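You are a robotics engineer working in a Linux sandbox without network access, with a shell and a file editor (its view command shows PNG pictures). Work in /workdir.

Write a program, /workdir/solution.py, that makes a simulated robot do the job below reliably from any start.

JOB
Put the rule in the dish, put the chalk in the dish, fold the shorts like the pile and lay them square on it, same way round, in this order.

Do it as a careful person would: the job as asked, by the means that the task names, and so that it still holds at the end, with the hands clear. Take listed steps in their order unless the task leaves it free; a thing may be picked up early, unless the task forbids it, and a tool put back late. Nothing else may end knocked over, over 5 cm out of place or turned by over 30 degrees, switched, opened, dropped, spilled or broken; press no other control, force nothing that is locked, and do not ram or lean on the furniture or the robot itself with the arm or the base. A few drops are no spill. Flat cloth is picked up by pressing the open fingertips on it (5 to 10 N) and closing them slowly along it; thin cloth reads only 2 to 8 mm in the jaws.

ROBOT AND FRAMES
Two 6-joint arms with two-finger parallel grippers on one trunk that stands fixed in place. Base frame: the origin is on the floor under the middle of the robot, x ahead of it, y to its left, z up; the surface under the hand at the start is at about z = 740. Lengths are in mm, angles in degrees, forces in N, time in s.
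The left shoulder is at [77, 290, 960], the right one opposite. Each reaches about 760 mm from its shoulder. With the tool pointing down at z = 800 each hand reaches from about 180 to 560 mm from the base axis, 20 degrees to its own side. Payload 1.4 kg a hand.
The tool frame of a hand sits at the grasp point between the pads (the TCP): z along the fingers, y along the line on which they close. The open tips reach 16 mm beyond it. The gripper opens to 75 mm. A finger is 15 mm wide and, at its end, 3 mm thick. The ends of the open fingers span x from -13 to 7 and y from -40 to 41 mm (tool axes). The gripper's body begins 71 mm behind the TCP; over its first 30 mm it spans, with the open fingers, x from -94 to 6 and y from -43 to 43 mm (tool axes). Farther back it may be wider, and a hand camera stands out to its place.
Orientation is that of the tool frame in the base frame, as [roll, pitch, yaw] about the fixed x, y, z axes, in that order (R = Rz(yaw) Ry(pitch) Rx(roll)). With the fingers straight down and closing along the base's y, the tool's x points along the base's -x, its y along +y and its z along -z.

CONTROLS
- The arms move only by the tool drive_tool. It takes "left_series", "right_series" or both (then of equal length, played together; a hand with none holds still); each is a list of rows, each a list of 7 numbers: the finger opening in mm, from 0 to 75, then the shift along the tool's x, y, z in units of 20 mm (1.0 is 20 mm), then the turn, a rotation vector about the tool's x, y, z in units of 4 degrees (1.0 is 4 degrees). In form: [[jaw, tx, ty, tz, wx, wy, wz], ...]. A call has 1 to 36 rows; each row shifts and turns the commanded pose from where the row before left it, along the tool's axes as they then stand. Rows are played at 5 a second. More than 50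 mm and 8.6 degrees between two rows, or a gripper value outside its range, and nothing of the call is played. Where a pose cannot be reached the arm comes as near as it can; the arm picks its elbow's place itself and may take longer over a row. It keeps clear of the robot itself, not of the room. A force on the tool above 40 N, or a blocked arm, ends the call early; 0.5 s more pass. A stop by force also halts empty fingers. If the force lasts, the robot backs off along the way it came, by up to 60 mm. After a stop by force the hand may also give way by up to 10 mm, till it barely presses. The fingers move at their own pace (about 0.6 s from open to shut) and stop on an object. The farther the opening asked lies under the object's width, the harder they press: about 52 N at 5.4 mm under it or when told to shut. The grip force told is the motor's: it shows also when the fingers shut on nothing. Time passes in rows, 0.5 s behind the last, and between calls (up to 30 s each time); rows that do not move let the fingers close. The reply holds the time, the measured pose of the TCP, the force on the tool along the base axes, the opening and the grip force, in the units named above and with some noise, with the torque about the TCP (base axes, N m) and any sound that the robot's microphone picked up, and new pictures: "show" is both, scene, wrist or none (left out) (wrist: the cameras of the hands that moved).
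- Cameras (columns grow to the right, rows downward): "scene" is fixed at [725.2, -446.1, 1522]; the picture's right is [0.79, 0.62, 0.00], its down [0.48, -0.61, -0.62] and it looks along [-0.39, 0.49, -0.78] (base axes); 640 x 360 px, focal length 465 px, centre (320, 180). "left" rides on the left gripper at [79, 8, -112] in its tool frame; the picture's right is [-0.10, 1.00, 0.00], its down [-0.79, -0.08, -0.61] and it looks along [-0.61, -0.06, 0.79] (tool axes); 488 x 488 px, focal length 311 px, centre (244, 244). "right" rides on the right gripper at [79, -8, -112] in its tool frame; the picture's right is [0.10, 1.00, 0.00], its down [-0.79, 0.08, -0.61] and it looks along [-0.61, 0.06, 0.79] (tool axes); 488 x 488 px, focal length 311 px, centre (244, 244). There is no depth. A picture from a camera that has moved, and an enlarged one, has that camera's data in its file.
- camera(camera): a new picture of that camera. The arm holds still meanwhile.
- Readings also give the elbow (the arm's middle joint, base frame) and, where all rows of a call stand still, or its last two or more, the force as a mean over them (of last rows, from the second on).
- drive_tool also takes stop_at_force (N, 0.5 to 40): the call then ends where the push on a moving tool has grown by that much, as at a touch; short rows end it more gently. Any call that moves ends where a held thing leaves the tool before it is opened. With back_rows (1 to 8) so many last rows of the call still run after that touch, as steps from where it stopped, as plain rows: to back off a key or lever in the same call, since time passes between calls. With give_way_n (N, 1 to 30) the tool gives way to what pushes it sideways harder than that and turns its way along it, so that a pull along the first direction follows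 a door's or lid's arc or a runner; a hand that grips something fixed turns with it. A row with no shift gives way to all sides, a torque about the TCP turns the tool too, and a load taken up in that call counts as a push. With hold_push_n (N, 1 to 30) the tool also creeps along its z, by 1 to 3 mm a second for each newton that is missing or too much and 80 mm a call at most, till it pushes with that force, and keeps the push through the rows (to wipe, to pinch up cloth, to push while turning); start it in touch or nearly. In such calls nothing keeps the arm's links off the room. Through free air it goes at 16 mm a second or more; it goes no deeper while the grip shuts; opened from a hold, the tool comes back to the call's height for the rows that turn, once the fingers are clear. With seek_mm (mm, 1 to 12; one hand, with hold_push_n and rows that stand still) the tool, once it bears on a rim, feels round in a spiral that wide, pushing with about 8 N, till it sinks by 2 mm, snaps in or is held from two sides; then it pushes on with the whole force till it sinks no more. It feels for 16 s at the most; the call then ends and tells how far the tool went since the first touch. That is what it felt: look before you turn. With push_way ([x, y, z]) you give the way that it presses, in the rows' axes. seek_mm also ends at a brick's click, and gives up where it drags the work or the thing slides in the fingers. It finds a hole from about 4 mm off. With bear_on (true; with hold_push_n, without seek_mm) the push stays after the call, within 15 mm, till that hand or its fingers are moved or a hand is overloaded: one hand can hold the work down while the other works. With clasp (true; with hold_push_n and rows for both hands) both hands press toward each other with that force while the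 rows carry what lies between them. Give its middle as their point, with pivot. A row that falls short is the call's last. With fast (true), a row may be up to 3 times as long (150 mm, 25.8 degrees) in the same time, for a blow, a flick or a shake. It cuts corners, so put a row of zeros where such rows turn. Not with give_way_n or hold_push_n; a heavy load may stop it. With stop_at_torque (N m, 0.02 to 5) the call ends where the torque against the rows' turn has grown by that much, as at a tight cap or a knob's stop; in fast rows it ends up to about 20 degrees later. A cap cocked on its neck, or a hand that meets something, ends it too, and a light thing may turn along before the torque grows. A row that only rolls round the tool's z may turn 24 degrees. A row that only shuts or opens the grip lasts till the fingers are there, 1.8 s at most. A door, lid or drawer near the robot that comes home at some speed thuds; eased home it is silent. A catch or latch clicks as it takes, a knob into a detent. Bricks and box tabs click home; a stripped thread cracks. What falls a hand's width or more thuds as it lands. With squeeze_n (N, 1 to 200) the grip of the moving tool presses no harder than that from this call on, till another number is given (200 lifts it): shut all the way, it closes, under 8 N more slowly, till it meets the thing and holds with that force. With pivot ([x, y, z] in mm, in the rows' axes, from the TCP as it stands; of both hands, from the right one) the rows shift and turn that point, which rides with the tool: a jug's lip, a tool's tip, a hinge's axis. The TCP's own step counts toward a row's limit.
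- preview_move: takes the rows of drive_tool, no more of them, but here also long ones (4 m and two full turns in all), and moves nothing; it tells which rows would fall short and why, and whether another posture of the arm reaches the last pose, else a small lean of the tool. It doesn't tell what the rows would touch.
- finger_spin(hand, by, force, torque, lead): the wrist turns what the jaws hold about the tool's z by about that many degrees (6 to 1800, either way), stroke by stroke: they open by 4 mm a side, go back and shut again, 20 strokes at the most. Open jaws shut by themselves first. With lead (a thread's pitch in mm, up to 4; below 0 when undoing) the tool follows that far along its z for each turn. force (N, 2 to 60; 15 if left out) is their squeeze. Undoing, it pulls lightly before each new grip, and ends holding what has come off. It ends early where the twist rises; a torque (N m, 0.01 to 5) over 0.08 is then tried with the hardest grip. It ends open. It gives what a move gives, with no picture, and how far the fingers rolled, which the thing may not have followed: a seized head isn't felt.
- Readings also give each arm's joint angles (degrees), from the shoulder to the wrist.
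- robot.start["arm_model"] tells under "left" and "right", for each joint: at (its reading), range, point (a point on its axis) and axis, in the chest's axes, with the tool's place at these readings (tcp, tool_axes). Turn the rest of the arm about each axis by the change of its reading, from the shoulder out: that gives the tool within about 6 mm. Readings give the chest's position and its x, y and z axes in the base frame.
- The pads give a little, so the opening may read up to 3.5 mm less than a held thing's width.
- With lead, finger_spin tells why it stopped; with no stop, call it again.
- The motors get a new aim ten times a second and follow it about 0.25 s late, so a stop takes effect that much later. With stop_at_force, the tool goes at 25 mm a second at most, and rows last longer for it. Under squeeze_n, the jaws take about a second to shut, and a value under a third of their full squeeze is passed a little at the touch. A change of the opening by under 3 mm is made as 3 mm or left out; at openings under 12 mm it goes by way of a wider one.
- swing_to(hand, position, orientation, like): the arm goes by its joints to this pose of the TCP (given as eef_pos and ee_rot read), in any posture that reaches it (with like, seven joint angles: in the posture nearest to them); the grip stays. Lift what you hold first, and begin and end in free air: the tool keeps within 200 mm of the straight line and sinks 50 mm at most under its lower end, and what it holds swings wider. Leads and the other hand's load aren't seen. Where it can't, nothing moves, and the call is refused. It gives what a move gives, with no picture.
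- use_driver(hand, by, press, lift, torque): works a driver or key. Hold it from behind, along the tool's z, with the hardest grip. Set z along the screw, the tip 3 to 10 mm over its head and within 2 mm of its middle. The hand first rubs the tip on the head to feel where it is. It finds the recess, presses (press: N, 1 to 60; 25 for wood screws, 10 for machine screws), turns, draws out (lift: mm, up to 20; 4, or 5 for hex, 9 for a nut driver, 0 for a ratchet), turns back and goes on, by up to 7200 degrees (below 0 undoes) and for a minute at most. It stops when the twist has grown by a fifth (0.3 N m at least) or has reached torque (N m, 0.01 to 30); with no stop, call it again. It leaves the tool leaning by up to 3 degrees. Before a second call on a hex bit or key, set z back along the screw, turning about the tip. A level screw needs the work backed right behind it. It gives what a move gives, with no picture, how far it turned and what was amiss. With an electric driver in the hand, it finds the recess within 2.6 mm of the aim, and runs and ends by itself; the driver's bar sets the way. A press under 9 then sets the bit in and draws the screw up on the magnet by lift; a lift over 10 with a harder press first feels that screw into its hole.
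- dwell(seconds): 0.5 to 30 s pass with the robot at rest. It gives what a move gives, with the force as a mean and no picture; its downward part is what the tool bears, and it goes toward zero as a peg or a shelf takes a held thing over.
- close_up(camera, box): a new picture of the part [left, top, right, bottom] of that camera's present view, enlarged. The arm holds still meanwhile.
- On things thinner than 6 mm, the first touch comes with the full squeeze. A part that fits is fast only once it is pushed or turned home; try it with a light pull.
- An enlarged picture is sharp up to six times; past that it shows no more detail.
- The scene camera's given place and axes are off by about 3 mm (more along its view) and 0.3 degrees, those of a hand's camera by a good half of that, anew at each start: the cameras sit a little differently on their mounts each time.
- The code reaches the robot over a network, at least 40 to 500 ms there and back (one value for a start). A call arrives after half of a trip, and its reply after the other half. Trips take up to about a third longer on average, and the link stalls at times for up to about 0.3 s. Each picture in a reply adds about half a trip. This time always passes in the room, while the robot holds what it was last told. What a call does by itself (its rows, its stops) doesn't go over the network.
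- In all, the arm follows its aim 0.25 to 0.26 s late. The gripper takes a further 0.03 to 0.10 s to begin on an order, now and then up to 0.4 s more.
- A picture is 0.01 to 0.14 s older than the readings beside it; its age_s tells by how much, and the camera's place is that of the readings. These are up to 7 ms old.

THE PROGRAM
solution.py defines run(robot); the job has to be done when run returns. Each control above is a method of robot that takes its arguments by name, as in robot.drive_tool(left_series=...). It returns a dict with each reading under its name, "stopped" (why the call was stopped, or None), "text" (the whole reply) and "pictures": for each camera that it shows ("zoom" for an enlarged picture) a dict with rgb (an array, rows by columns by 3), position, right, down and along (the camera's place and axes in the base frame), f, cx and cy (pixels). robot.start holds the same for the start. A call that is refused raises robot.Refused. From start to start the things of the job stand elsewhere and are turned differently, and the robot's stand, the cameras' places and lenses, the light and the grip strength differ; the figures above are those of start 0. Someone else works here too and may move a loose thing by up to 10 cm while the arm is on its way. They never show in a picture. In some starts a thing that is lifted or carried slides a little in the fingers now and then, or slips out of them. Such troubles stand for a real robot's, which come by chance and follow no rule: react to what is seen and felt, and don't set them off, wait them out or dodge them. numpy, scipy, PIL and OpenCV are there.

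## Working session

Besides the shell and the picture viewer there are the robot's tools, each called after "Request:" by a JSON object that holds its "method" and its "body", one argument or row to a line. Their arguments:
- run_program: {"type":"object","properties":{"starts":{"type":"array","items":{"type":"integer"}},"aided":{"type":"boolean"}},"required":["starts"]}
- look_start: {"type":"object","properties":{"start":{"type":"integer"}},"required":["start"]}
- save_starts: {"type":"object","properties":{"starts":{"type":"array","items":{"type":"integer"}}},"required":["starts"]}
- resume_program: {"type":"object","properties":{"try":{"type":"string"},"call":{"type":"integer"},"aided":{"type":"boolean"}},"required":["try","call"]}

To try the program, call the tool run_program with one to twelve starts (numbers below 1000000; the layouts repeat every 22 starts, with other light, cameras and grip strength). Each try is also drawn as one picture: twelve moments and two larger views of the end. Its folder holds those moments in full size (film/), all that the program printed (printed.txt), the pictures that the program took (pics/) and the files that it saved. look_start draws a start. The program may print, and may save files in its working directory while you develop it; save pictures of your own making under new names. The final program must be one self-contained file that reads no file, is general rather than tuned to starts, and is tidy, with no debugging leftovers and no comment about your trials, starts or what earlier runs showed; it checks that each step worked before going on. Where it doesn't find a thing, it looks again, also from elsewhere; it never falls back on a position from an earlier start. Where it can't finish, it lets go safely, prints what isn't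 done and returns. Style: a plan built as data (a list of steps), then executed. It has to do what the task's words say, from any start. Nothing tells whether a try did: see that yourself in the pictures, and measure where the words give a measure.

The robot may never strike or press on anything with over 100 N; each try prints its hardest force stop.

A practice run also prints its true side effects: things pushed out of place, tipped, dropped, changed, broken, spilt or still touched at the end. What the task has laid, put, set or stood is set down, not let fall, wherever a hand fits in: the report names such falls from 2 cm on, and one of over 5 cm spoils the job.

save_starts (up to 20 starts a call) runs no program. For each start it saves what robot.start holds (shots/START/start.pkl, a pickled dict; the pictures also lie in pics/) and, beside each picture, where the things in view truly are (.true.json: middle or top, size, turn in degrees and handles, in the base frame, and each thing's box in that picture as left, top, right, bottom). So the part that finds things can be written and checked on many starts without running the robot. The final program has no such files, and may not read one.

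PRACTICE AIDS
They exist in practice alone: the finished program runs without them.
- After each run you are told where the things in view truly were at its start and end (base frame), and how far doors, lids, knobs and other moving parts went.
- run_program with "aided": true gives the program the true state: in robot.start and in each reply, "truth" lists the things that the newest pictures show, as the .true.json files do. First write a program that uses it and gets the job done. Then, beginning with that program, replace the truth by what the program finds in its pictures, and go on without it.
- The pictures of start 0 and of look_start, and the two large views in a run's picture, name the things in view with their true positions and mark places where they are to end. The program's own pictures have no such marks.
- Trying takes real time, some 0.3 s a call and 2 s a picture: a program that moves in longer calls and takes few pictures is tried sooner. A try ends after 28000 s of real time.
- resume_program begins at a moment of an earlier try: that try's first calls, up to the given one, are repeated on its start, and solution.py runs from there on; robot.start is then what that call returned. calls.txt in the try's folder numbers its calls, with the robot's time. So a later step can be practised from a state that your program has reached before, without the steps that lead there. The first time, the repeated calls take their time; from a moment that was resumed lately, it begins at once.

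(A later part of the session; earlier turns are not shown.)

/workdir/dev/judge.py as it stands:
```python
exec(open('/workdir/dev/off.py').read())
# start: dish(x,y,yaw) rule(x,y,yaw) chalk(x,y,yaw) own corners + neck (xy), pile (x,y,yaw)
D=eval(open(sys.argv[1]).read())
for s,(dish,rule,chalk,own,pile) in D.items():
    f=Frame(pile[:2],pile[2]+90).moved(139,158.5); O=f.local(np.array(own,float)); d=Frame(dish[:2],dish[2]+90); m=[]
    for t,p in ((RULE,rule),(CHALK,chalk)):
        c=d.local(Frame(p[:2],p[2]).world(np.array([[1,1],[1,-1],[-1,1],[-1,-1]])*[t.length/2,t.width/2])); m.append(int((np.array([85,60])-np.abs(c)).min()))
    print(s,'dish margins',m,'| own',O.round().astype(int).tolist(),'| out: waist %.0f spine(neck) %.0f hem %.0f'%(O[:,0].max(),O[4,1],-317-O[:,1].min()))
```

Request:
{"method": "run_program", "body": {
  "starts": [561,562,563,564,565,566,567,568,569,570,571,572],
  "aided": false
}}

```text
start 561: the program ran to its end; ended at 430 s after 236 calls; force stops 0; side effects: none; picture: runs/096_start561/film.png
truly, at the start (base frame, mm): rule middle [431.0, 55.0, 751.0], turned -59.0 degrees; crew dish top [268.0, 128.0, 744.0], turned -81.0 degrees; chalk middle [546.0, 155.0, 751.0], turned 177.0 degrees; work shorts middle [418.0, -310.0, 743.0], its own corners (two of the hem, then the upper outer ends) [[209.0, 27.0, 746.0], [153.0, -605.0, 746.0], [641.0, -529.0, 747.0], [675.0, -137.0, 751.0]], the middle of its top edge [659.0, -331.0, 742.0], 100% lying open; dish middle [268.0, 128.0, 754.0], turned -81.0 degrees
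truly, at the end (base frame, mm): rule middle [270.0, 106.0, 755.0], turned 8.0 degrees; crew dish top [268.0, 128.0, 744.0], turned -81.0 degrees; chalk middle [267.0, 153.0, 755.0], turned -172.0 degrees; work shorts middle [367.0, -802.0, 782.0], its own corners (two of the hem, then the upper outer ends) [[447.0, -943.0, 773.0], [458.0, -972.0, 770.0], [523.0, -839.0, 774.0], [517.0, -858.0, 790.0]], the middle of its top edge [504.0, -666.0, 793.0], 30% lying open; dish middle [268.0, 128.0, 754.0], turned -81.0 degrees; folded shorts middle [382.0, -818.0, 764.0], turned -83.0 degrees; folded shorts middle [364.0, -818.0, 748.0], turned -86.0 degrees
The job is done.

start 562: the program ran to its end; ended at 444 s after 270 calls; force stops 0; side effects: none; picture: runs/096_start562/film.png
truly, at the start (base frame, mm): rule middle [494.0, 162.0, 751.0], turned -37.0 degrees; chalk middle [501.0, 14.0, 751.0], turned 19.0 degrees; work shorts middle [418.0, -310.0, 743.0], its own corners (two of the hem, then the upper outer ends) [[209.0, 27.0, 746.0], [153.0, -605.0, 746.0], [641.0, -528.0, 747.0], [675.0, -137.0, 751.0]], the middle of its top edge [659.0, -331.0, 742.0], 100% lying open; dish middle [257.0, 96.0, 754.0], turned -90.0 degrees
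truly, at the end (base frame, mm): rule middle [275.0, 73.0, 755.0], turned 0.0 degrees; crew dish top [257.0, 96.0, 744.0], turned -90.0 degrees; chalk middle [277.0, 125.0, 755.0], turned 1.0 degrees; work shorts middle [427.0, -797.0, 783.0], its own corners (two of the hem, then the upper outer ends) [[433.0, -972.0, 773.0], [445.0, -993.0, 775.0], [543.0, -883.0, 773.0], [539.0, -891.0, 800.0]], the middle of its top edge [596.0, -705.0, 788.0], 29% lying open; dish middle [257.0, 96.0, 754.0], turned -90.0 degrees; folded shorts middle [426.0, -817.0, 764.0], turned -108.0 degrees; folded shorts middle [417.0, -802.0, 748.0], turned -110.0 degrees
The job is done.

start 563: the program ran to its end; ended at 382 s after 229 calls; force stops 0; side effects: none; picture: runs/096_start563/film.png
truly, at the start (base frame, mm): rule middle [511.0, 176.0, 751.0], turned -79.0 degrees; crew dish top [379.0, 224.0, 744.0], turned -97.0 degrees; chalk middle [648.0, 224.0, 751.0], turned 158.0 degrees; work shorts middle [518.0, -210.0, 743.0], its own corners (two of the hem, then the upper outer ends) [[309.0, 127.0, 746.0], [253.0, -505.0, 746.0], [741.0, -429.0, 747.0], [775.0, -37.0, 751.0]], the middle of its top edge [759.0, -231.0, 742.0], 100% lying open; dish middle [379.0, 224.0, 754.0], turned -97.0 degrees
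truly, at the end (base frame, mm): rule middle [375.0, 200.0, 755.0], turned -7.0 degrees; crew dish top [379.0, 224.0, 744.0], turned -97.0 degrees; chalk middle [386.0, 244.0, 755.0], turned 173.0 degrees; work shorts middle [468.0, -715.0, 782.0], its own corners (two of the hem, then the upper outer ends) [[545.0, -859.0, 772.0], [550.0, -890.0, 766.0], [616.0, -785.0, 775.0], [604.0, -768.0, 793.0]], the middle of its top edge [617.0, -588.0, 779.0], 31% lying open; dish middle [379.0, 224.0, 754.0], turned -97.0 degrees; folded shorts middle [472.0, -729.0, 764.0], turned -91.0 degrees; folded shorts middle [452.0, -730.0, 748.0], turned -93.0 degrees
The job is done.

start 564: the program ran to its end; ended at 409 s after 262 calls; force stops 0; side effects: none; picture: runs/096_start564/film.png
truly, at the start (base frame, mm): rule middle [547.0, 47.0, 751.0], turned -101.0 degrees; crew dish top [254.0, 108.0, 744.0], turned -85.0 degrees; chalk middle [479.0, 40.0, 751.0], turned -127.0 degrees; work shorts middle [418.0, -310.0, 743.0], its own corners (two of the hem, then the upper outer ends) [[209.0, 27.0, 746.0], [153.0, -605.0, 746.0], [641.0, -528.0, 747.0], [675.0, -137.0, 751.0]], the middle of its top edge [659.0, -331.0, 742.0], 100% lying open; dish middle [254.0, 108.0, 754.0], turned -85.0 degrees
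truly, at the end (base frame, mm): rule middle [268.0, 87.0, 755.0], turned -174.0 degrees; crew dish top [254.0, 108.0, 744.0], turned -85.0 degrees; chalk middle [264.0, 132.0, 755.0], turned -175.0 degrees; work shorts middle [430.0, -802.0, 782.0], its own corners (two of the hem, then the upper outer ends) [[484.0, -954.0, 773.0], [494.0, -984.0, 772.0], [579.0, -865.0, 774.0], [570.0, -877.0, 792.0]], the middle of its top edge [588.0, -683.0, 791.0], 31% lying open; dish middle [254.0, 108.0, 754.0], turned -85.0 degrees; folded shorts middle [449.0, -824.0, 764.0], turned -95.0 degrees; folded shorts middle [429.0, -818.0, 748.0], turned -98.0 degrees
The job is done.

start 565: the program ran to its end; ended at 520 s after 248 calls; force stops 0; side effects: none; picture: runs/096_start565/film.png
truly, at the start (base frame, mm): rule middle [545.0, 255.0, 751.0], turned 124.0 degrees; crew dish top [301.0, 183.0, 744.0], turned -90.0 degrees; chalk middle [520.0, 63.0, 751.0], turned -24.0 degrees; work shorts middle [468.0, -260.0, 743.0], its own corners (two of the hem, then the upper outer ends) [[259.0, 77.0, 746.0], [203.0, -555.0, 746.0], [691.0, -479.0, 747.0], [725.0, -87.0, 751.0]], the middle of its top edge [709.0, -281.0, 742.0], 100% lying open; dish middle [301.0, 183.0, 754.0], turned -90.0 degrees
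truly, at the end (base frame, mm): rule middle [298.0, 162.0, 755.0], turned 179.0 degrees; crew dish top [301.0, 183.0, 744.0], turned -90.0 degrees; chalk middle [299.0, 202.0, 755.0], turned 0.0 degrees; work shorts middle [423.0, -780.0, 782.0], its own corners (two of the hem, then the upper outer ends) [[500.0, -923.0, 773.0], [508.0, -954.0, 769.0], [576.0, -834.0, 774.0], [561.0, -842.0, 796.0]], the middle of its top edge [572.0, -651.0, 791.0], 31% lying open; dish middle [301.0, 183.0, 754.0], turned -90.0 degrees; folded shorts middle [430.0, -796.0, 764.0], turned -89.0 degrees; folded shorts middle [410.0, -799.0, 748.0], turned -91.0 degrees
The job is done.

start 566: the program ran to its end; ended at 420 s after 235 calls; force stops 0; side effects: none; picture: runs/096_start566/film.png
truly, at the start (base frame, mm): rule middle [488.0, 181.0, 751.0], turned 59.0 degrees; crew dish top [339.0, 175.0, 744.0], turned -100.0 degrees; chalk middle [604.0, 141.0, 751.0], turned 16.0 degrees; work shorts middle [468.0, -260.0, 743.0], its own corners (two of the hem, then the upper outer ends) [[259.0, 77.0, 746.0], [203.0, -555.0, 746.0], [691.0, -479.0, 747.0], [725.0, -87.0, 751.0]], the middle of its top edge [709.0, -281.0, 742.0], 100% lying open; dish middle [339.0, 175.0, 754.0], turned -100.0 degrees
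truly, at the end (base frame, mm): rule middle [333.0, 153.0, 755.0], turned -10.0 degrees; crew dish top [340.0, 174.0, 744.0], turned -100.0 degrees; chalk middle [348.0, 198.0, 755.0], turned -9.0 degrees; work shorts middle [447.0, -757.0, 781.0], its own corners (two of the hem, then the upper outer ends) [[506.0, -906.0, 773.0], [506.0, -944.0, 767.0], [591.0, -831.0, 775.0], [580.0, -830.0, 797.0]], the middle of its top edge [609.0, -641.0, 789.0], 31% lying open; dish middle [340.0, 174.0, 754.0], turned -100.0 degrees; folded shorts middle [456.0, -772.0, 764.0], turned -96.0 degrees; folded shorts middle [438.0, -764.0, 748.0], turned -99.0 degrees
The job is done.

start 567: the program ran to its end; ended at 363 s after 231 calls; force stops 0; side effects: none; picture: runs/096_start567/film.png
truly, at the start (base frame, mm): rule middle [414.0, 109.0, 751.0], turned -93.0 degrees; crew dish top [276.0, 115.0, 744.0], turned -97.0 degrees; chalk middle [483.0, 79.0, 751.0], turned -121.0 degrees; work shorts middle [418.0, -310.0, 743.0], its own corners (two of the hem, then the upper outer ends) [[209.0, 27.0, 746.0], [153.0, -605.0, 746.0], [641.0, -529.0, 747.0], [675.0, -137.0, 751.0]], the middle of its top edge [659.0, -331.0, 742.0], 100% lying open; dish middle [276.0, 115.0, 754.0], turned -97.0 degrees
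truly, at the end (base frame, mm): rule middle [272.0, 92.0, 755.0], turned -7.0 degrees; crew dish top [276.0, 115.0, 744.0], turned -97.0 degrees; chalk middle [282.0, 138.0, 755.0], turned 174.0 degrees; work shorts middle [338.0, -783.0, 781.0], its own corners (two of the hem, then the upper outer ends) [[392.0, -930.0, 773.0], [399.0, -964.0, 771.0], [487.0, -852.0, 775.0], [477.0, -859.0, 798.0]], the middle of its top edge [502.0, -670.0, 790.0], 31% lying open; folded shorts middle [353.0, -804.0, 764.0], turned -93.0 degrees; folded shorts middle [333.0, -800.0, 748.0], turned -96.0 degrees; dish middle [276.0, 115.0, 754.0], turned -97.0 degrees
The job is done.

start 568: the program ran to its end; ended at 505 s after 275 calls; force stops 0; side effects: none; picture: runs/096_start568/film.png
truly, at the start (base frame, mm): rule middle [530.0, 338.0, 751.0], turned 17.0 degrees; crew dish top [345.0, 335.0, 744.0], turned -91.0 degrees; chalk middle [656.0, 228.0, 751.0], turned -162.0 degrees; work shorts middle [518.0, -110.0, 743.0], its own corners (two of the hem, then the upper outer ends) [[309.0, 227.0, 746.0], [253.0, -405.0, 746.0], [741.0, -329.0, 747.0], [775.0, 63.0, 751.0]], the middle of its top edge [759.0, -131.0, 742.0], 100% lying open; dish middle [345.0, 335.0, 754.0], turned -91.0 degrees
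truly, at the end (base frame, mm): rule middle [344.0, 316.0, 755.0], turned 0.0 degrees; crew dish top [346.0, 335.0, 744.0], turned -91.0 degrees; chalk middle [342.0, 362.0, 755.0], turned 180.0 degrees; work shorts middle [480.0, -584.0, 781.0], its own corners (two of the hem, then the upper outer ends) [[537.0, -728.0, 773.0], [542.0, -769.0, 760.0], [623.0, -665.0, 775.0], [611.0, -659.0, 792.0]], the middle of its top edge [648.0, -475.0, 788.0], 32% lying open; dish middle [346.0, 335.0, 754.0], turned -91.0 degrees; folded shorts middle [489.0, -598.0, 764.0], turned -97.0 degrees; folded shorts middle [472.0, -589.0, 748.0], turned -100.0 degrees
The job is done.

start 569: the program ran to its end; ended at 387 s after 234 calls; force stops 0; side effects: none; picture: runs/096_start569/film.png
truly, at the start (base frame, mm): rule middle [486.0, 111.0, 751.0], turned -120.0 degrees; chalk middle [622.0, 16.0, 751.0], turned 125.0 degrees; work shorts middle [418.0, -310.0, 743.0], its own corners (two of the hem, then the upper outer ends) [[209.0, 27.0, 746.0], [153.0, -605.0, 746.0], [641.0, -529.0, 747.0], [675.0, -137.0, 751.0]], the middle of its top edge [659.0, -331.0, 742.0], 100% lying open; dish middle [245.0, 120.0, 754.0], turned -95.0 degrees
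truly, at the end (base frame, mm): rule middle [254.0, 99.0, 755.0], turned 176.0 degrees; crew dish top [245.0, 120.0, 744.0], turned -95.0 degrees; chalk middle [274.0, 144.0, 755.0], turned 175.0 degrees; work shorts middle [382.0, -782.0, 782.0], its own corners (two of the hem, then the upper outer ends) [[451.0, -937.0, 773.0], [467.0, -953.0, 779.0], [533.0, -834.0, 774.0], [524.0, -845.0, 794.0]], the middle of its top edge [528.0, -650.0, 791.0], 30% lying open; dish middle [245.0, 120.0, 754.0], turned -95.0 degrees; folded shorts middle [392.0, -803.0, 764.0], turned -88.0 degrees; folded shorts middle [373.0, -806.0, 748.0], turned -91.0 degrees
The job is done.

start 570: the program ran to its end; ended at 390 s after 229 calls; force stops 0; side effects: none; picture: runs/096_start570/film.png
truly, at the start (base frame, mm): rule middle [494.0, 129.0, 751.0], turned -135.0 degrees; crew dish top [318.0, 181.0, 744.0], turned -79.0 degrees; chalk middle [597.0, 140.0, 751.0], turned -81.0 degrees; work shorts middle [468.0, -260.0, 743.0], its own corners (two of the hem, then the upper outer ends) [[259.0, 77.0, 746.0], [203.0, -555.0, 746.0], [691.0, -479.0, 747.0], [725.0, -87.0, 751.0]], the middle of its top edge [709.0, -281.0, 742.0], 100% lying open; dish middle [318.0, 181.0, 754.0], turned -79.0 degrees
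truly, at the end (base frame, mm): rule middle [322.0, 159.0, 755.0], turned -168.0 degrees; crew dish top [318.0, 181.0, 744.0], turned -79.0 degrees; chalk middle [314.0, 204.0, 755.0], turned -168.0 degrees; work shorts middle [397.0, -776.0, 782.0], its own corners (two of the hem, then the upper outer ends) [[471.0, -919.0, 773.0], [483.0, -948.0, 770.0], [551.0, -827.0, 776.0], [534.0, -833.0, 801.0]], the middle of its top edge [544.0, -642.0, 791.0], 31% lying open; dish middle [318.0, 181.0, 754.0], turned -79.0 degrees; folded shorts middle [409.0, -797.0, 764.0], turned -88.0 degrees; folded shorts middle [390.0, -800.0, 748.0], turned -91.0 degrees
The job is done.

start 571: the program ran to its end; ended at 439 s after 248 calls; force stops 0; side effects: none; picture: runs/096_start571/film.png
truly, at the start (base frame, mm): rule middle [522.0, 95.0, 751.0], turned 63.0 degrees; crew dish top [313.0, 167.0, 744.0], turned -86.0 degrees; chalk middle [537.0, 212.0, 751.0], turned -61.0 degrees; work shorts middle [468.0, -260.0, 743.0], its own corners (two of the hem, then the upper outer ends) [[259.0, 77.0, 746.0], [203.0, -555.0, 746.0], [691.0, -479.0, 747.0], [725.0, -87.0, 751.0]], the middle of its top edge [709.0, -281.0, 742.0], 100% lying open; dish middle [313.0, 167.0, 754.0], turned -86.0 degrees
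truly, at the end (base frame, mm): rule middle [312.0, 145.0, 755.0], turned 4.0 degrees; crew dish top [313.0, 167.0, 744.0], turned -86.0 degrees; chalk middle [316.0, 190.0, 755.0], turned 3.0 degrees; work shorts middle [433.0, -765.0, 782.0], its own corners (two of the hem, then the upper outer ends) [[511.0, -899.0, 773.0], [519.0, -927.0, 774.0], [597.0, -811.0, 776.0], [579.0, -821.0, 798.0]], the middle of its top edge [581.0, -628.0, 792.0], 30% lying open; dish middle [313.0, 167.0, 754.0], turned -86.0 degrees; folded shorts middle [460.0, -787.0, 764.0], turned -85.0 degrees; folded shorts middle [442.0, -787.0, 748.0], turned -88.0 degrees
The job is done.

start 572: the program ran to its end; ended at 451 s after 261 calls; force stops 0; side effects: none; picture: runs/096_start572/film.png
truly, at the start (base frame, mm): rule middle [520.0, 260.0, 751.0], turned 97.0 degrees; crew dish top [311.0, 161.0, 744.0], turned -105.0 degrees; chalk middle [643.0, 185.0, 751.0], turned -4.0 degrees; work shorts middle [468.0, -260.0, 743.0], its own corners (two of the hem, then the upper outer ends) [[259.0, 77.0, 746.0], [203.0, -555.0, 746.0], [691.0, -479.0, 747.0], [725.0, -87.0, 751.0]], the middle of its top edge [709.0, -281.0, 742.0], 100% lying open; dish middle [311.0, 161.0, 754.0], turned -105.0 degrees
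truly, at the end (base frame, mm): rule middle [307.0, 138.0, 755.0], turned 164.0 degrees; crew dish top [311.0, 161.0, 744.0], turned -105.0 degrees; chalk middle [323.0, 186.0, 755.0], turned -15.0 degrees; work shorts middle [376.0, -760.0, 783.0], its own corners (two of the hem, then the upper outer ends) [[459.0, -902.0, 773.0], [476.0, -924.0, 776.0], [526.0, -806.0, 774.0], [522.0, -819.0, 796.0]], the middle of its top edge [517.0, -626.0, 790.0], 30% lying open; dish middle [311.0, 161.0, 754.0], turned -105.0 degrees; folded shorts middle [391.0, -780.0, 764.0], turned -86.0 degrees; folded shorts middle [372.0, -780.0, 748.0], turned -88.0 degrees
The job is done.
```

```bash
cd /workdir && cat > dev/j096.txt <<'EOF'
{561:((268,128,-81),(270,106,8),(267,153,-172),[[447,-943],[458,-972],[523,-839],[517,-858],[504,-666]],(382,-818,-83)),
562:((257,96,-90),(275,73,0),(277,125,1),[[433,-972],[445,-993],[543,-883],[539,-891],[596,-705]],(426,-817,-108)),
563:((379,224,-97),(375,200,-7),(386,244,173),[[545,-859],[550,-890],[616,-785],[604,-768],[617,-588]],(472,-729,-91)),
564:((254,108,-85),(268,87,-174),(264,132,-175),[[484,-954],[494,-984],[579,-865],[570,-877],[588,-683]],(449,-824,-95)),
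565:((301,183,-90),(298,162,179),(299,202,0),[[500,-923],[508,-954],[576,-834],[561,-842],[572,-651]],(430,-796,-89)),
566:((340,174,-100),(333,153,-10),(348,198,-9),[[506,-906],[506,-944],[591,-831],[580,-830],[609,-641]],(456,-772,-96)),
567:((276,115,-97),(272,92,-7),(282,138,174),[[392,-930],[399,-964],[487,-852],[477,-859],[502,-670]],(353,-804,-93)),
568:((346,335,-91),(344,316,0),(342,362,180),[[537,-728],[542,-769],[623,-665],[611,-659],[648,-475]],(489,-598,-97)),
569:((245,120,-95),(254,99,176),(274,144,175),[[451,-937],[467,-953],[533,-834],[524,-845],[528,-650]],(392,-803,-88)),
570:((318,181,-79),(322,159,-168),(314,204,-168),[[471,-919],[483,-948],[551,-827],[534,-833],[544,-642]],(409,-797,-88)),
571:((313,167,-86),(312,145,4),(316,190,3),[[511,-899],[519,-927],[597,-811],[579,-821],[581,-628]],(460,-787,-85)),
572:((311,161,-105),(307,138,164),(323,186,-15),[[459,-902],[476,-924],[526,-806],[522,-819],[517,-626]],(391,-780,-86))}
EOF
python3 dev/judge.py dev/j096.txt; python3 dev/endfilm.py 096; cat dev/endfilm.py; cat src/*.py | cmp - solution.py && echo same; ls runs/096_start562 runs/096_start562/film
```

```text
561 dish margins [20, 23] | own [[-90, -290], [-82, -321], [-2, -197], [-10, -215], [1, -23]] | out: waist 1 spine(neck) -23 hem 4
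562 dish margins [4, 19] | own [[-84, -304], [-67, -320], [-7, -185], [-9, -194], [-12, 1]] | out: waist -7 spine(neck) 1 hem 3
563 dish margins [21, 28] | own [[-64, -287], [-58, -318], [6, -212], [-6, -195], [4, -15]] | out: waist 6 spine(neck) -15 hem 1
564 dish margins [10, 25] | own [[-93, -285], [-80, -314], [-6, -188], [-14, -201], [-13, -6]] | out: waist -6 spine(neck) -6 hem -3
565 dish margins [19, 30] | own [[-71, -287], [-64, -318], [6, -199], [-9, -207], [6, -16]] | out: waist 6 spine(neck) -16 hem 1
566 dish margins [19, 23] | own [[-75, -287], [-71, -324], [1, -203], [-10, -203], [-1, -12]] | out: waist 1 spine(neck) -12 hem 7
567 dish margins [21, 24] | own [[-93, -282], [-85, -316], [-3, -199], [-12, -207], [3, -17]] | out: waist 3 spine(neck) -17 hem -1
568 dish margins [20, 21] | own [[-76, -282], [-66, -322], [2, -209], [-10, -204], [4, -17]] | out: waist 4 spine(neck) -17 hem 5
569 dish margins [11, 20] | own [[-85, -294], [-69, -311], [1, -194], [-9, -205], [2, -10]] | out: waist 2 spine(neck) -10 hem -6
570 dish margins [22, 25] | own [[-81, -283], [-70, -312], [2, -193], [-15, -199], [1, -8]] | out: waist 2 spine(neck) -8 hem -5
571 dish margins [19, 25] | own [[-98, -275], [-92, -303], [-5, -194], [-23, -203], [-5, -11]] | out: waist -5 spine(neck) -11 hem -14
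572 dish margins [20, 21] | own [[-80, -285], [-64, -308], [-6, -194], [-11, -207], [-3, -14]] | out: waist -3 spine(neck) -14 hem -9
import glob,cv2,numpy as np,sys
T=[]
for d in sorted(glob.glob('/workdir/runs/%s_start*'%sys.argv[1])):
    im=cv2.imread(d+'/film.png')[600:1000,760:1160].copy(); cv2.putText(im,d.split('start')[-1],(3,14),0,.5,(0,255,255),1); T.append(im)
T+=[T[0]*0]*(-len(T)%4)
cv2.imwrite('/workdir/view/s.png',np.vstack([np.hstack(T[k:k+4]) for k in range(0,len(T),4)]))
same
runs/096_start562:
calls.txt
film
film.png
pics
printed.txt
solution.py

runs/096_start562/film:
00_0s.png
01_38s.png
02_69s.png
03_109s.png
04_154s.png
05_195s.png
06_271s.png
07_339s.png
08_374s.png
09_401s.png
10_407s.png
11_444s.png
```

View /workdir/view/s.png

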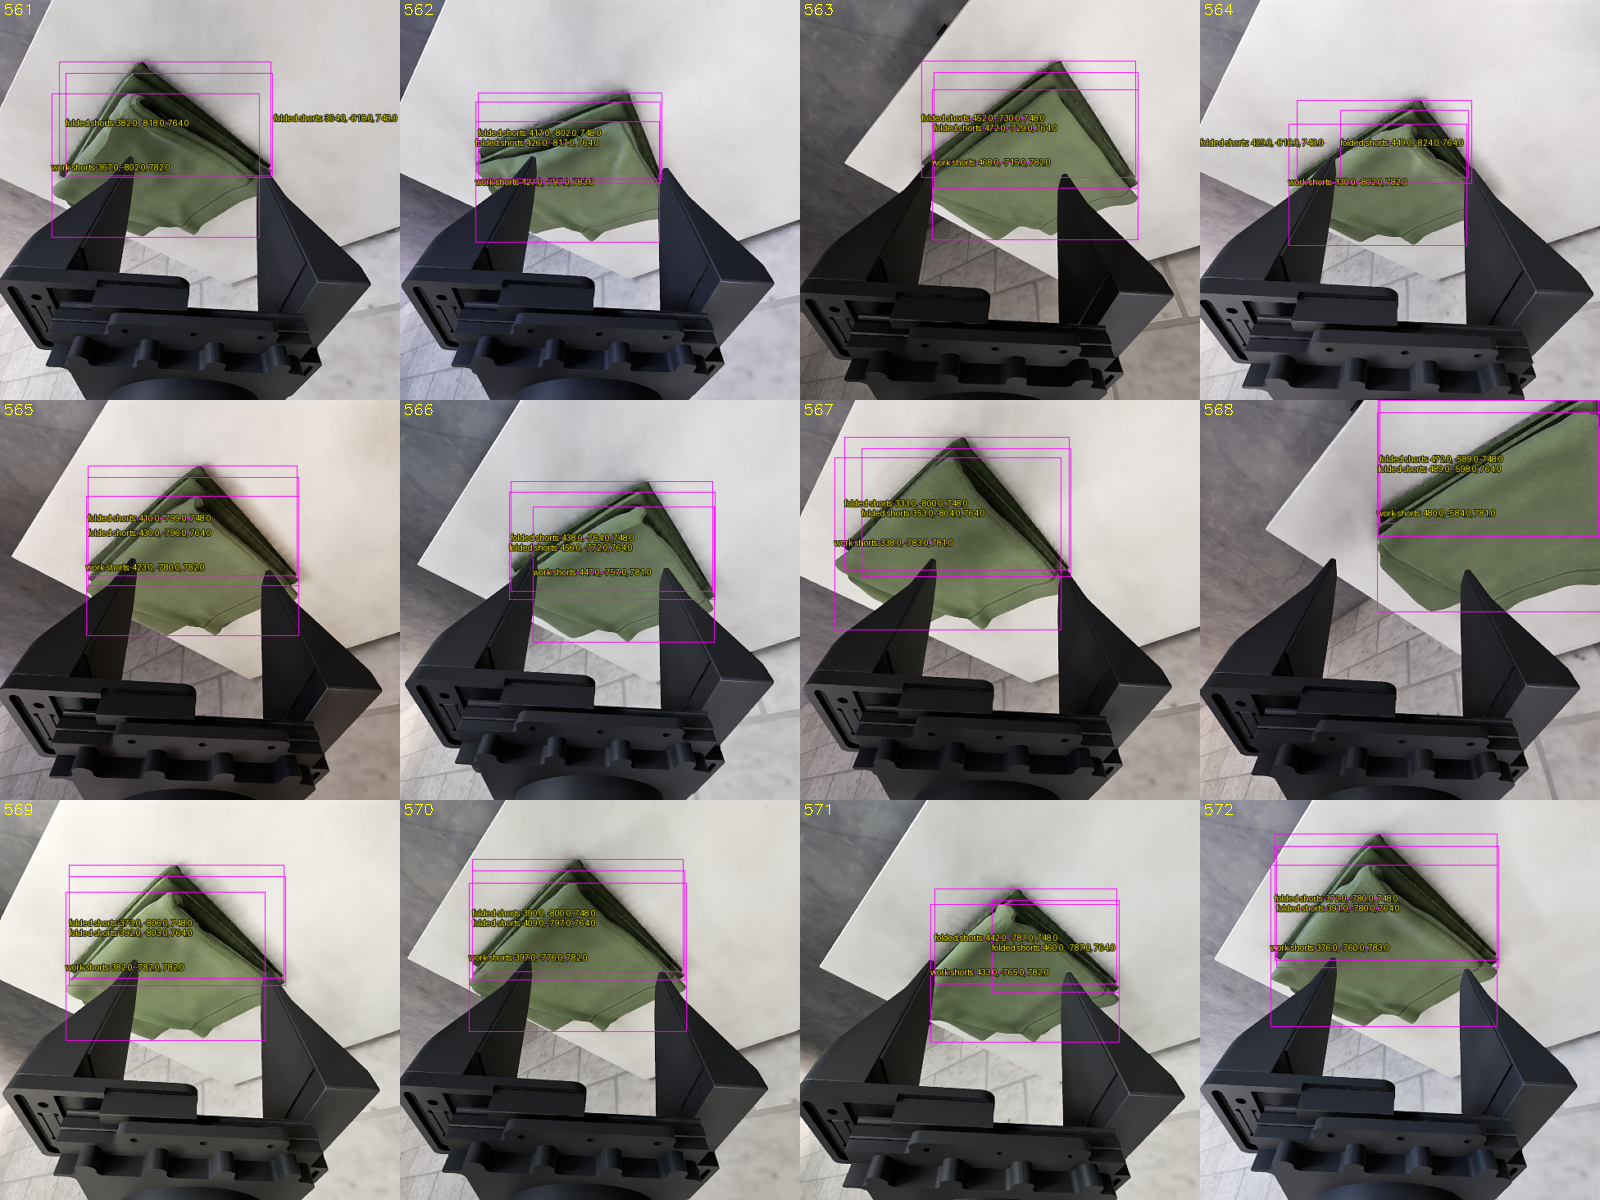

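View /workdir/runs/096_start561/film.png

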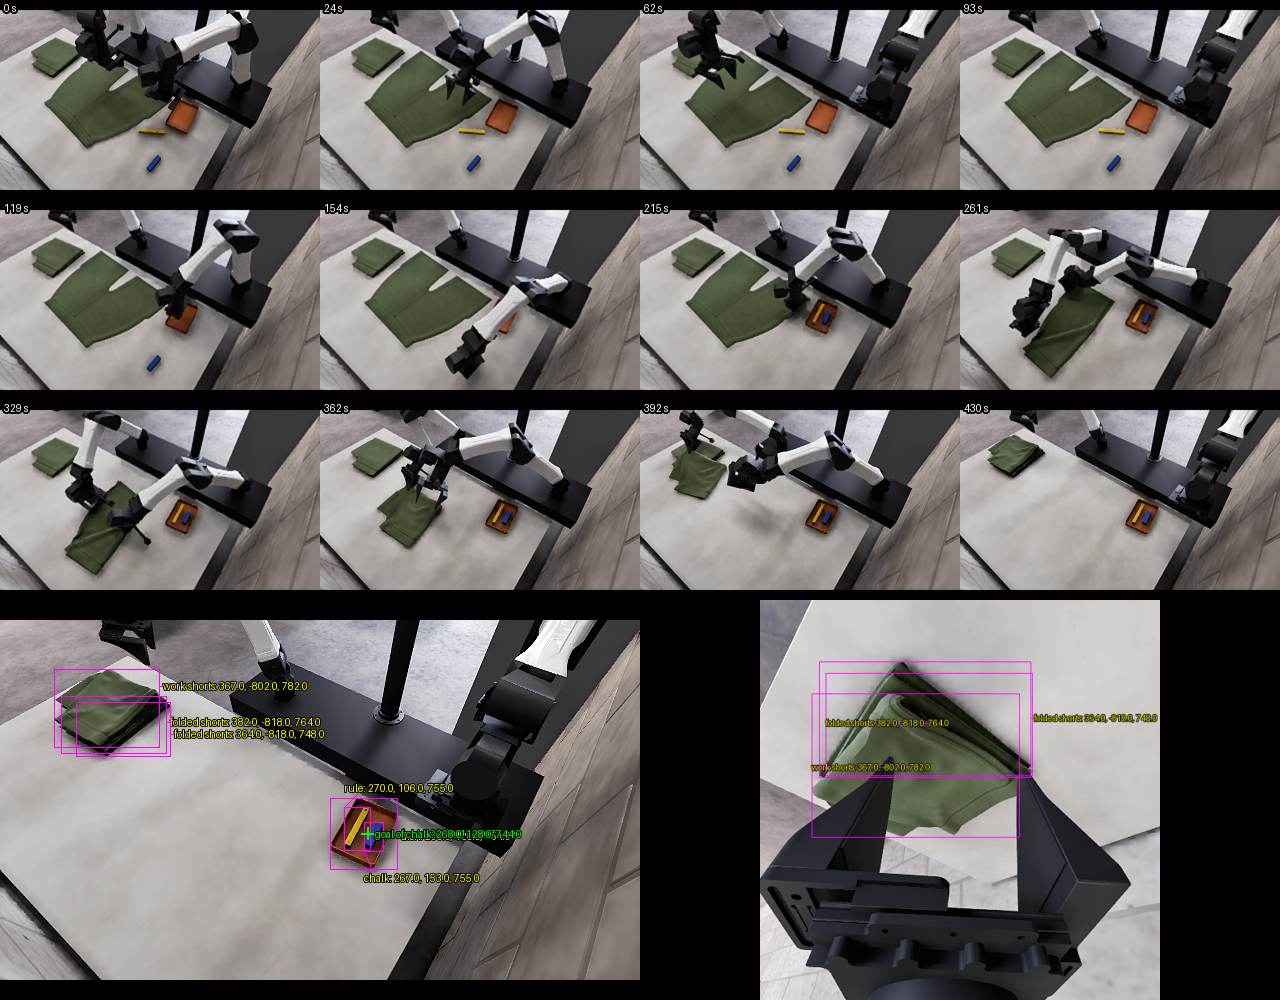

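```bash
cd /workdir && head -c 600 runs/096_start562/calls.txt; echo; sed -n 60,75p runs/096_start562/calls.txt | cut -c1-220; for d in runs/096_start*; do echo $d grips30=$(grep -c "squeeze_n[^,]*30" $d/calls.txt) pinch20=$(grep -c "squeeze_n[^,]*20" $d/calls.txt) stopped=$(grep -ci "stopped\|slip\|thud" $d/calls.txt); done
```

```text
1 3.0 s drive_tool
2 3.2 s camera
3 3.5 s camera
4 3.7 s camera
5 6.5 s drive_tool
6 6.6 s camera
7 8.9 s drive_tool
8 9.1 s camera
9 13.6 s drive_tool
10 13.8 s camera
11 16.5 s drive_tool
12 16.7 s camera
13 21.2 s drive_tool
14 21.4 s camera
15 23.9 s drive_tool
16 24.0 s camera
17 26.4 s drive_tool
18 26.6 s camera
19 28.7 s drive_tool
20 28.9 s camera
21 32.8 s drive_tool
22 35.1 s drive_tool
23 35.2 s camera
24 38.4 s drive_tool
25 38.5 s camera
26 42.5 s drive_tool
27 42.6 s camera
28 45.6 s drive_tool
29 45.7 s camera
30 47.9 s drive_tool
31 48.0 s camera
32 50.0 s drive_tool
33 50.1 s
60 105.1 s drive_tool
61 105.2 s camera
62 109.0 s drive_tool
63 109.2 s camera
64 111.1 s drive_tool
65 113.6 s drive_tool
66 116.0 s drive_tool
67 117.7 s drive_tool
68 119.3 s drive_tool
69 121.4 s drive_tool
70 121.5 s camera
71 122.5 s drive_tool
72 122.7 s camera
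73 124.9 s drive_tool
74 125.0 s camera
75 127.9 s drive_tool
runs/096_start561 grips30=0 pinch20=0 stopped=0
runs/096_start562 grips30=0 pinch20=0 stopped=0
runs/096_start563 grips30=0 pinch20=0 stopped=0
runs/096_start564 grips30=0 pinch20=0 stopped=0
runs/096_start565 grips30=0 pinch20=0 stopped=0
runs/096_start566 grips30=0 pinch20=0 stopped=0
runs/096_start567 grips30=0 pinch20=0 stopped=0
runs/096_start568 grips30=0 pinch20=0 stopped=0
runs/096_start569 grips30=0 pinch20=0 stopped=0
runs/096_start570 grips30=0 pinch20=0 stopped=0
runs/096_start571 grips30=0 pinch20=0 stopped=0
runs/096_start572 grips30=0 pinch20=0 stopped=0
```

Request:
{"method": "run_program", "body": {
  "starts": [573,574,575,576,577,578,579,580,581,582],
  "aided": false
}}

```text
start 573: the program ran to its end; ended at 377 s after 234 calls; force stops 0; side effects: none; picture: runs/097_start573/film.png
truly, at the start (base frame, mm): rule middle [445.0, 168.0, 751.0], turned -75.0 degrees; crew dish top [302.0, 200.0, 744.0], turned -68.0 degrees; chalk middle [596.0, 211.0, 751.0], turned 155.0 degrees; work shorts middle [468.0, -260.0, 743.0], its own corners (two of the hem, then the upper outer ends) [[259.0, 77.0, 746.0], [203.0, -555.0, 746.0], [691.0, -479.0, 747.0], [725.0, -87.0, 751.0]], the middle of its top edge [709.0, -281.0, 742.0], 100% lying open; dish middle [302.0, 200.0, 754.0], turned -68.0 degrees
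truly, at the end (base frame, mm): rule middle [312.0, 181.0, 755.0], turned 23.0 degrees; crew dish top [302.0, 200.0, 744.0], turned -68.0 degrees; chalk middle [296.0, 228.0, 755.0], turned -158.0 degrees; work shorts middle [438.0, -728.0, 782.0], its own corners (two of the hem, then the upper outer ends) [[495.0, -882.0, 773.0], [510.0, -905.0, 771.0], [594.0, -783.0, 774.0], [584.0, -793.0, 793.0]], the middle of its top edge [595.0, -600.0, 790.0], 31% lying open; dish middle [302.0, 200.0, 754.0], turned -68.0 degrees; folded shorts middle [454.0, -746.0, 764.0], turned -94.0 degrees; folded shorts middle [433.0, -741.0, 748.0], turned -96.0 degrees
The job is done.

start 574: the program ran to its end; ended at 476 s after 231 calls; force stops 0; side effects: none; picture: runs/097_start574/film.png
truly, at the start (base frame, mm): rule middle [495.0, 193.0, 751.0], turned -60.0 degrees; crew dish top [293.0, 205.0, 744.0], turned -95.0 degrees; chalk middle [626.0, 181.0, 751.0], turned 99.0 degrees; work shorts middle [468.0, -260.0, 743.0], its own corners (two of the hem, then the upper outer ends) [[259.0, 77.0, 746.0], [203.0, -555.0, 746.0], [691.0, -479.0, 747.0], [725.0, -87.0, 751.0]], the middle of its top edge [709.0, -281.0, 742.0], 100% lying open; dish middle [293.0, 205.0, 754.0], turned -95.0 degrees
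truly, at the end (base frame, mm): rule middle [290.0, 182.0, 755.0], turned -5.0 degrees; crew dish top [293.0, 205.0, 744.0], turned -95.0 degrees; chalk middle [294.0, 230.0, 755.0], turned -4.0 degrees; work shorts middle [460.0, -738.0, 782.0], its own corners (two of the hem, then the upper outer ends) [[548.0, -860.0, 773.0], [560.0, -901.0, 769.0], [617.0, -780.0, 775.0], [605.0, -782.0, 795.0]], the middle of its top edge [595.0, -594.0, 790.0], 30% lying open; dish middle [293.0, 205.0, 754.0], turned -95.0 degrees; folded shorts middle [474.0, -754.0, 764.0], turned -83.0 degrees; folded shorts middle [456.0, -753.0, 748.0], turned -86.0 degrees
The job is done.

start 575: the program ran to its end; ended at 402 s after 228 calls; force stops 0; side effects: none; picture: runs/097_start575/film.png
truly, at the start (base frame, mm): rule middle [464.0, 37.0, 751.0], turned 145.0 degrees; crew dish top [281.0, 158.0, 744.0], turned -112.0 degrees; chalk middle [546.0, 201.0, 751.0], turned -170.0 degrees; work shorts middle [418.0, -310.0, 743.0], its own corners (two of the hem, then the upper outer ends) [[209.0, 27.0, 746.0], [153.0, -605.0, 746.0], [641.0, -529.0, 747.0], [675.0, -137.0, 751.0]], the middle of its top edge [659.0, -331.0, 742.0], 100% lying open; dish middle [281.0, 158.0, 754.0], turned -112.0 degrees
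truly, at the end (base frame, mm): rule middle [275.0, 135.0, 755.0], turned 157.0 degrees; crew dish top [281.0, 158.0, 744.0], turned -112.0 degrees; chalk middle [295.0, 181.0, 755.0], turned 158.0 degrees; work shorts middle [395.0, -793.0, 782.0], its own corners (two of the hem, then the upper outer ends) [[474.0, -927.0, 773.0], [486.0, -962.0, 771.0], [552.0, -838.0, 775.0], [541.0, -849.0, 799.0]], the middle of its top edge [541.0, -659.0, 793.0], 31% lying open; dish middle [281.0, 158.0, 754.0], turned -112.0 degrees; folded shorts middle [414.0, -811.0, 764.0], turned -84.0 degrees; folded shorts middle [395.0, -811.0, 748.0], turned -87.0 degrees
The job is done.

start 576: the program ran to its end; ended at 442 s after 253 calls; force stops 0; side effects: none; picture: runs/097_start576/film.png
truly, at the start (base frame, mm): rule middle [508.0, 259.0, 751.0], turned -159.0 degrees; crew dish top [315.0, 178.0, 744.0], turned -119.0 degrees; chalk middle [603.0, 122.0, 751.0], turned -26.0 degrees; work shorts middle [468.0, -260.0, 743.0], its own corners (two of the hem, then the upper outer ends) [[259.0, 77.0, 746.0], [203.0, -555.0, 746.0], [691.0, -479.0, 747.0], [725.0, -87.0, 751.0]], the middle of its top edge [709.0, -281.0, 742.0], 100% lying open; dish middle [315.0, 178.0, 754.0], turned -119.0 degrees
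truly, at the end (base frame, mm): rule middle [304.0, 159.0, 755.0], turned 151.0 degrees; crew dish top [315.0, 178.0, 744.0], turned -119.0 degrees; chalk middle [332.0, 199.0, 755.0], turned -29.0 degrees; work shorts middle [418.0, -769.0, 782.0], its own corners (two of the hem, then the upper outer ends) [[483.0, -932.0, 772.0], [488.0, -949.0, 771.0], [563.0, -835.0, 775.0], [556.0, -837.0, 795.0]], the middle of its top edge [575.0, -649.0, 791.0], 31% lying open; dish middle [315.0, 178.0, 754.0], turned -119.0 degrees; folded shorts middle [429.0, -788.0, 764.0], turned -95.0 degrees; folded shorts middle [410.0, -781.0, 748.0], turned -98.0 degrees
The job is done.

start 577: the program ran to its end; ended at 388 s after 235 calls; force stops 0; side effects: none; picture: runs/097_start577/film.png
truly, at the start (base frame, mm): rule middle [437.0, 162.0, 751.0], turned -77.0 degrees; crew dish top [287.0, 146.0, 744.0], turned -92.0 degrees; chalk middle [559.0, 124.0, 751.0], turned 128.0 degrees; work shorts middle [468.0, -310.0, 743.0], its own corners (two of the hem, then the upper outer ends) [[259.0, 27.0, 746.0], [203.0, -605.0, 746.0], [691.0, -529.0, 747.0], [725.0, -137.0, 751.0]], the middle of its top edge [709.0, -331.0, 742.0], 100% lying open; dish middle [287.0, 146.0, 754.0], turned -92.0 degrees
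truly, at the end (base frame, mm): rule middle [286.0, 123.0, 755.0], turned -2.0 degrees; crew dish top [287.0, 146.0, 744.0], turned -92.0 degrees; chalk middle [288.0, 172.0, 755.0], turned 178.0 degrees; work shorts middle [478.0, -786.0, 782.0], its own corners (two of the hem, then the upper outer ends) [[564.0, -918.0, 773.0], [574.0, -952.0, 772.0], [637.0, -832.0, 775.0], [625.0, -838.0, 795.0]], the middle of its top edge [620.0, -647.0, 791.0], 31% lying open; dish middle [287.0, 146.0, 754.0], turned -92.0 degrees; folded shorts middle [495.0, -812.0, 764.0], turned -82.0 degrees; folded shorts middle [477.0, -812.0, 748.0], turned -84.0 degrees
The job is done.

start 578: the program ran to its end; ended at 391 s after 239 calls; force stops 0; side effects: none; picture: runs/097_start578/film.png
truly, at the start (base frame, mm): rule middle [520.0, 220.0, 751.0], turned -138.0 degrees; crew dish top [286.0, 237.0, 744.0], turned -90.0 degrees; chalk middle [699.0, 60.0, 751.0], turned -175.0 degrees; work shorts middle [468.0, -210.0, 743.0], its own corners (two of the hem, then the upper outer ends) [[259.0, 127.0, 746.0], [203.0, -505.0, 746.0], [691.0, -429.0, 747.0], [725.0, -37.0, 751.0]], the middle of its top edge [709.0, -231.0, 742.0], 100% lying open; dish middle [286.0, 237.0, 754.0], turned -90.0 degrees
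truly, at the end (base frame, mm): rule middle [292.0, 215.0, 755.0], turned -179.0 degrees; crew dish top [286.0, 237.0, 744.0], turned -90.0 degrees; chalk middle [286.0, 264.0, 755.0], turned -180.0 degrees; work shorts middle [434.0, -708.0, 782.0], its own corners (two of the hem, then the upper outer ends) [[495.0, -858.0, 773.0], [509.0, -888.0, 772.0], [580.0, -782.0, 776.0], [576.0, -769.0, 792.0]], the middle of its top edge [588.0, -586.0, 782.0], 30% lying open; dish middle [286.0, 237.0, 754.0], turned -90.0 degrees; folded shorts middle [446.0, -730.0, 764.0], turned -95.0 degrees; folded shorts middle [427.0, -723.0, 748.0], turned -98.0 degrees
The job is done.

start 579: the program ran to its end; ended at 443 s after 254 calls; force stops 0; side effects: none; picture: runs/097_start579/film.png
truly, at the start (base frame, mm): rule middle [422.0, 62.0, 751.0], turned -83.0 degrees; crew dish top [242.0, 111.0, 744.0], turned -93.0 degrees; chalk middle [566.0, 84.0, 751.0], turned 22.0 degrees; work shorts middle [418.0, -310.0, 743.0], its own corners (two of the hem, then the upper outer ends) [[209.0, 27.0, 746.0], [153.0, -605.0, 746.0], [641.0, -529.0, 747.0], [675.0, -137.0, 751.0]], the middle of its top edge [659.0, -331.0, 742.0], 100% lying open; dish middle [242.0, 111.0, 754.0], turned -93.0 degrees
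truly, at the end (base frame, mm): rule middle [253.0, 88.0, 755.0], turned -3.0 degrees; crew dish top [242.0, 111.0, 744.0], turned -93.0 degrees; chalk middle [276.0, 136.0, 755.0], turned -3.0 degrees; work shorts middle [447.0, -807.0, 781.0], its own corners (two of the hem, then the upper outer ends) [[509.0, -981.0, 772.0], [529.0, -981.0, 779.0], [601.0, -841.0, 773.0], [595.0, -857.0, 795.0]], the middle of its top edge [582.0, -664.0, 791.0], 31% lying open; dish middle [242.0, 111.0, 754.0], turned -93.0 degrees; folded shorts middle [457.0, -823.0, 764.0], turned -87.0 degrees; folded shorts middle [438.0, -825.0, 748.0], turned -90.0 degrees
The job is done.

start 580: the program ran to its end; ended at 385 s after 229 calls; force stops 0; side effects: none; picture: runs/097_start580/film.png
truly, at the start (base frame, mm): rule middle [501.0, 187.0, 751.0], turned -96.0 degrees; crew dish top [354.0, 227.0, 744.0], turned -69.0 degrees; chalk middle [657.0, 239.0, 751.0], turned 46.0 degrees; work shorts middle [518.0, -210.0, 743.0], its own corners (two of the hem, then the upper outer ends) [[309.0, 127.0, 746.0], [253.0, -505.0, 746.0], [741.0, -429.0, 747.0], [775.0, -37.0, 751.0]], the middle of its top edge [759.0, -231.0, 742.0], 100% lying open; dish middle [354.0, 227.0, 754.0], turned -69.0 degrees
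truly, at the end (base frame, mm): rule middle [362.0, 207.0, 755.0], turned 20.0 degrees; crew dish top [354.0, 227.0, 744.0], turned -69.0 degrees; chalk middle [341.0, 248.0, 755.0], turned 21.0 degrees; work shorts middle [449.0, -732.0, 782.0], its own corners (two of the hem, then the upper outer ends) [[523.0, -874.0, 773.0], [534.0, -909.0, 766.0], [603.0, -792.0, 774.0], [583.0, -786.0, 787.0]], the middle of its top edge [593.0, -597.0, 785.0], 31% lying open; dish middle [354.0, 227.0, 754.0], turned -69.0 degrees; folded shorts middle [456.0, -749.0, 764.0], turned -89.0 degrees; folded shorts middle [437.0, -752.0, 748.0], turned -91.0 degrees
The job is done.

start 581: the program ran to its end; ended at 399 s after 238 calls; force stops 0; side effects: none; picture: runs/097_start581/film.png
truly, at the start (base frame, mm): rule middle [462.0, 168.0, 751.0], turned -143.0 degrees; crew dish top [298.0, 225.0, 744.0], turned -97.0 degrees; chalk middle [536.0, 282.0, 751.0], turned 98.0 degrees; work shorts middle [468.0, -210.0, 743.0], its own corners (two of the hem, then the upper outer ends) [[259.0, 127.0, 746.0], [203.0, -505.0, 746.0], [691.0, -429.0, 747.0], [725.0, -37.0, 751.0]], the middle of its top edge [709.0, -231.0, 742.0], 100% lying open; dish middle [298.0, 225.0, 754.0], turned -97.0 degrees
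truly, at the end (base frame, mm): rule middle [294.0, 202.0, 755.0], turned 174.0 degrees; crew dish top [298.0, 225.0, 744.0], turned -97.0 degrees; chalk middle [299.0, 249.0, 755.0], turned 173.0 degrees; work shorts middle [484.0, -723.0, 783.0], its own corners (two of the hem, then the upper outer ends) [[565.0, -846.0, 773.0], [587.0, -881.0, 766.0], [646.0, -757.0, 774.0], [641.0, -752.0, 797.0]], the middle of its top edge [613.0, -565.0, 785.0], 30% lying open; dish middle [298.0, 225.0, 754.0], turned -97.0 degrees; folded shorts middle [495.0, -744.0, 764.0], turned -85.0 degrees; folded shorts middle [478.0, -741.0, 748.0], turned -86.0 degrees
The job is done.

start 582: the program ran to its end; ended at 411 s after 238 calls; force stops 0; side effects: none; picture: runs/097_start582/film.png
truly, at the start (base frame, mm): rule middle [484.0, 188.0, 751.0], turned -86.0 degrees; crew dish top [304.0, 177.0, 744.0], turned -68.0 degrees; chalk middle [659.0, 54.0, 751.0], turned -69.0 degrees; work shorts middle [468.0, -260.0, 743.0], its own corners (two of the hem, then the upper outer ends) [[259.0, 77.0, 746.0], [203.0, -555.0, 746.0], [691.0, -479.0, 747.0], [725.0, -87.0, 751.0]], the middle of its top edge [709.0, -281.0, 742.0], 100% lying open; dish middle [304.0, 177.0, 754.0], turned -68.0 degrees
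truly, at the end (base frame, mm): rule middle [315.0, 158.0, 755.0], turned 22.0 degrees; crew dish top [304.0, 177.0, 744.0], turned -68.0 degrees; chalk middle [294.0, 204.0, 755.0], turned 22.0 degrees; work shorts middle [500.0, -755.0, 783.0], its own corners (two of the hem, then the upper outer ends) [[587.0, -876.0, 773.0], [602.0, -919.0, 772.0], [658.0, -789.0, 775.0], [649.0, -796.0, 800.0]], the middle of its top edge [629.0, -606.0, 792.0], 30% lying open; dish middle [304.0, 177.0, 754.0], turned -68.0 degrees; folded shorts middle [517.0, -785.0, 764.0], turned -81.0 degrees; folded shorts middle [502.0, -781.0, 748.0], turned -84.0 degrees
The job is done.
```

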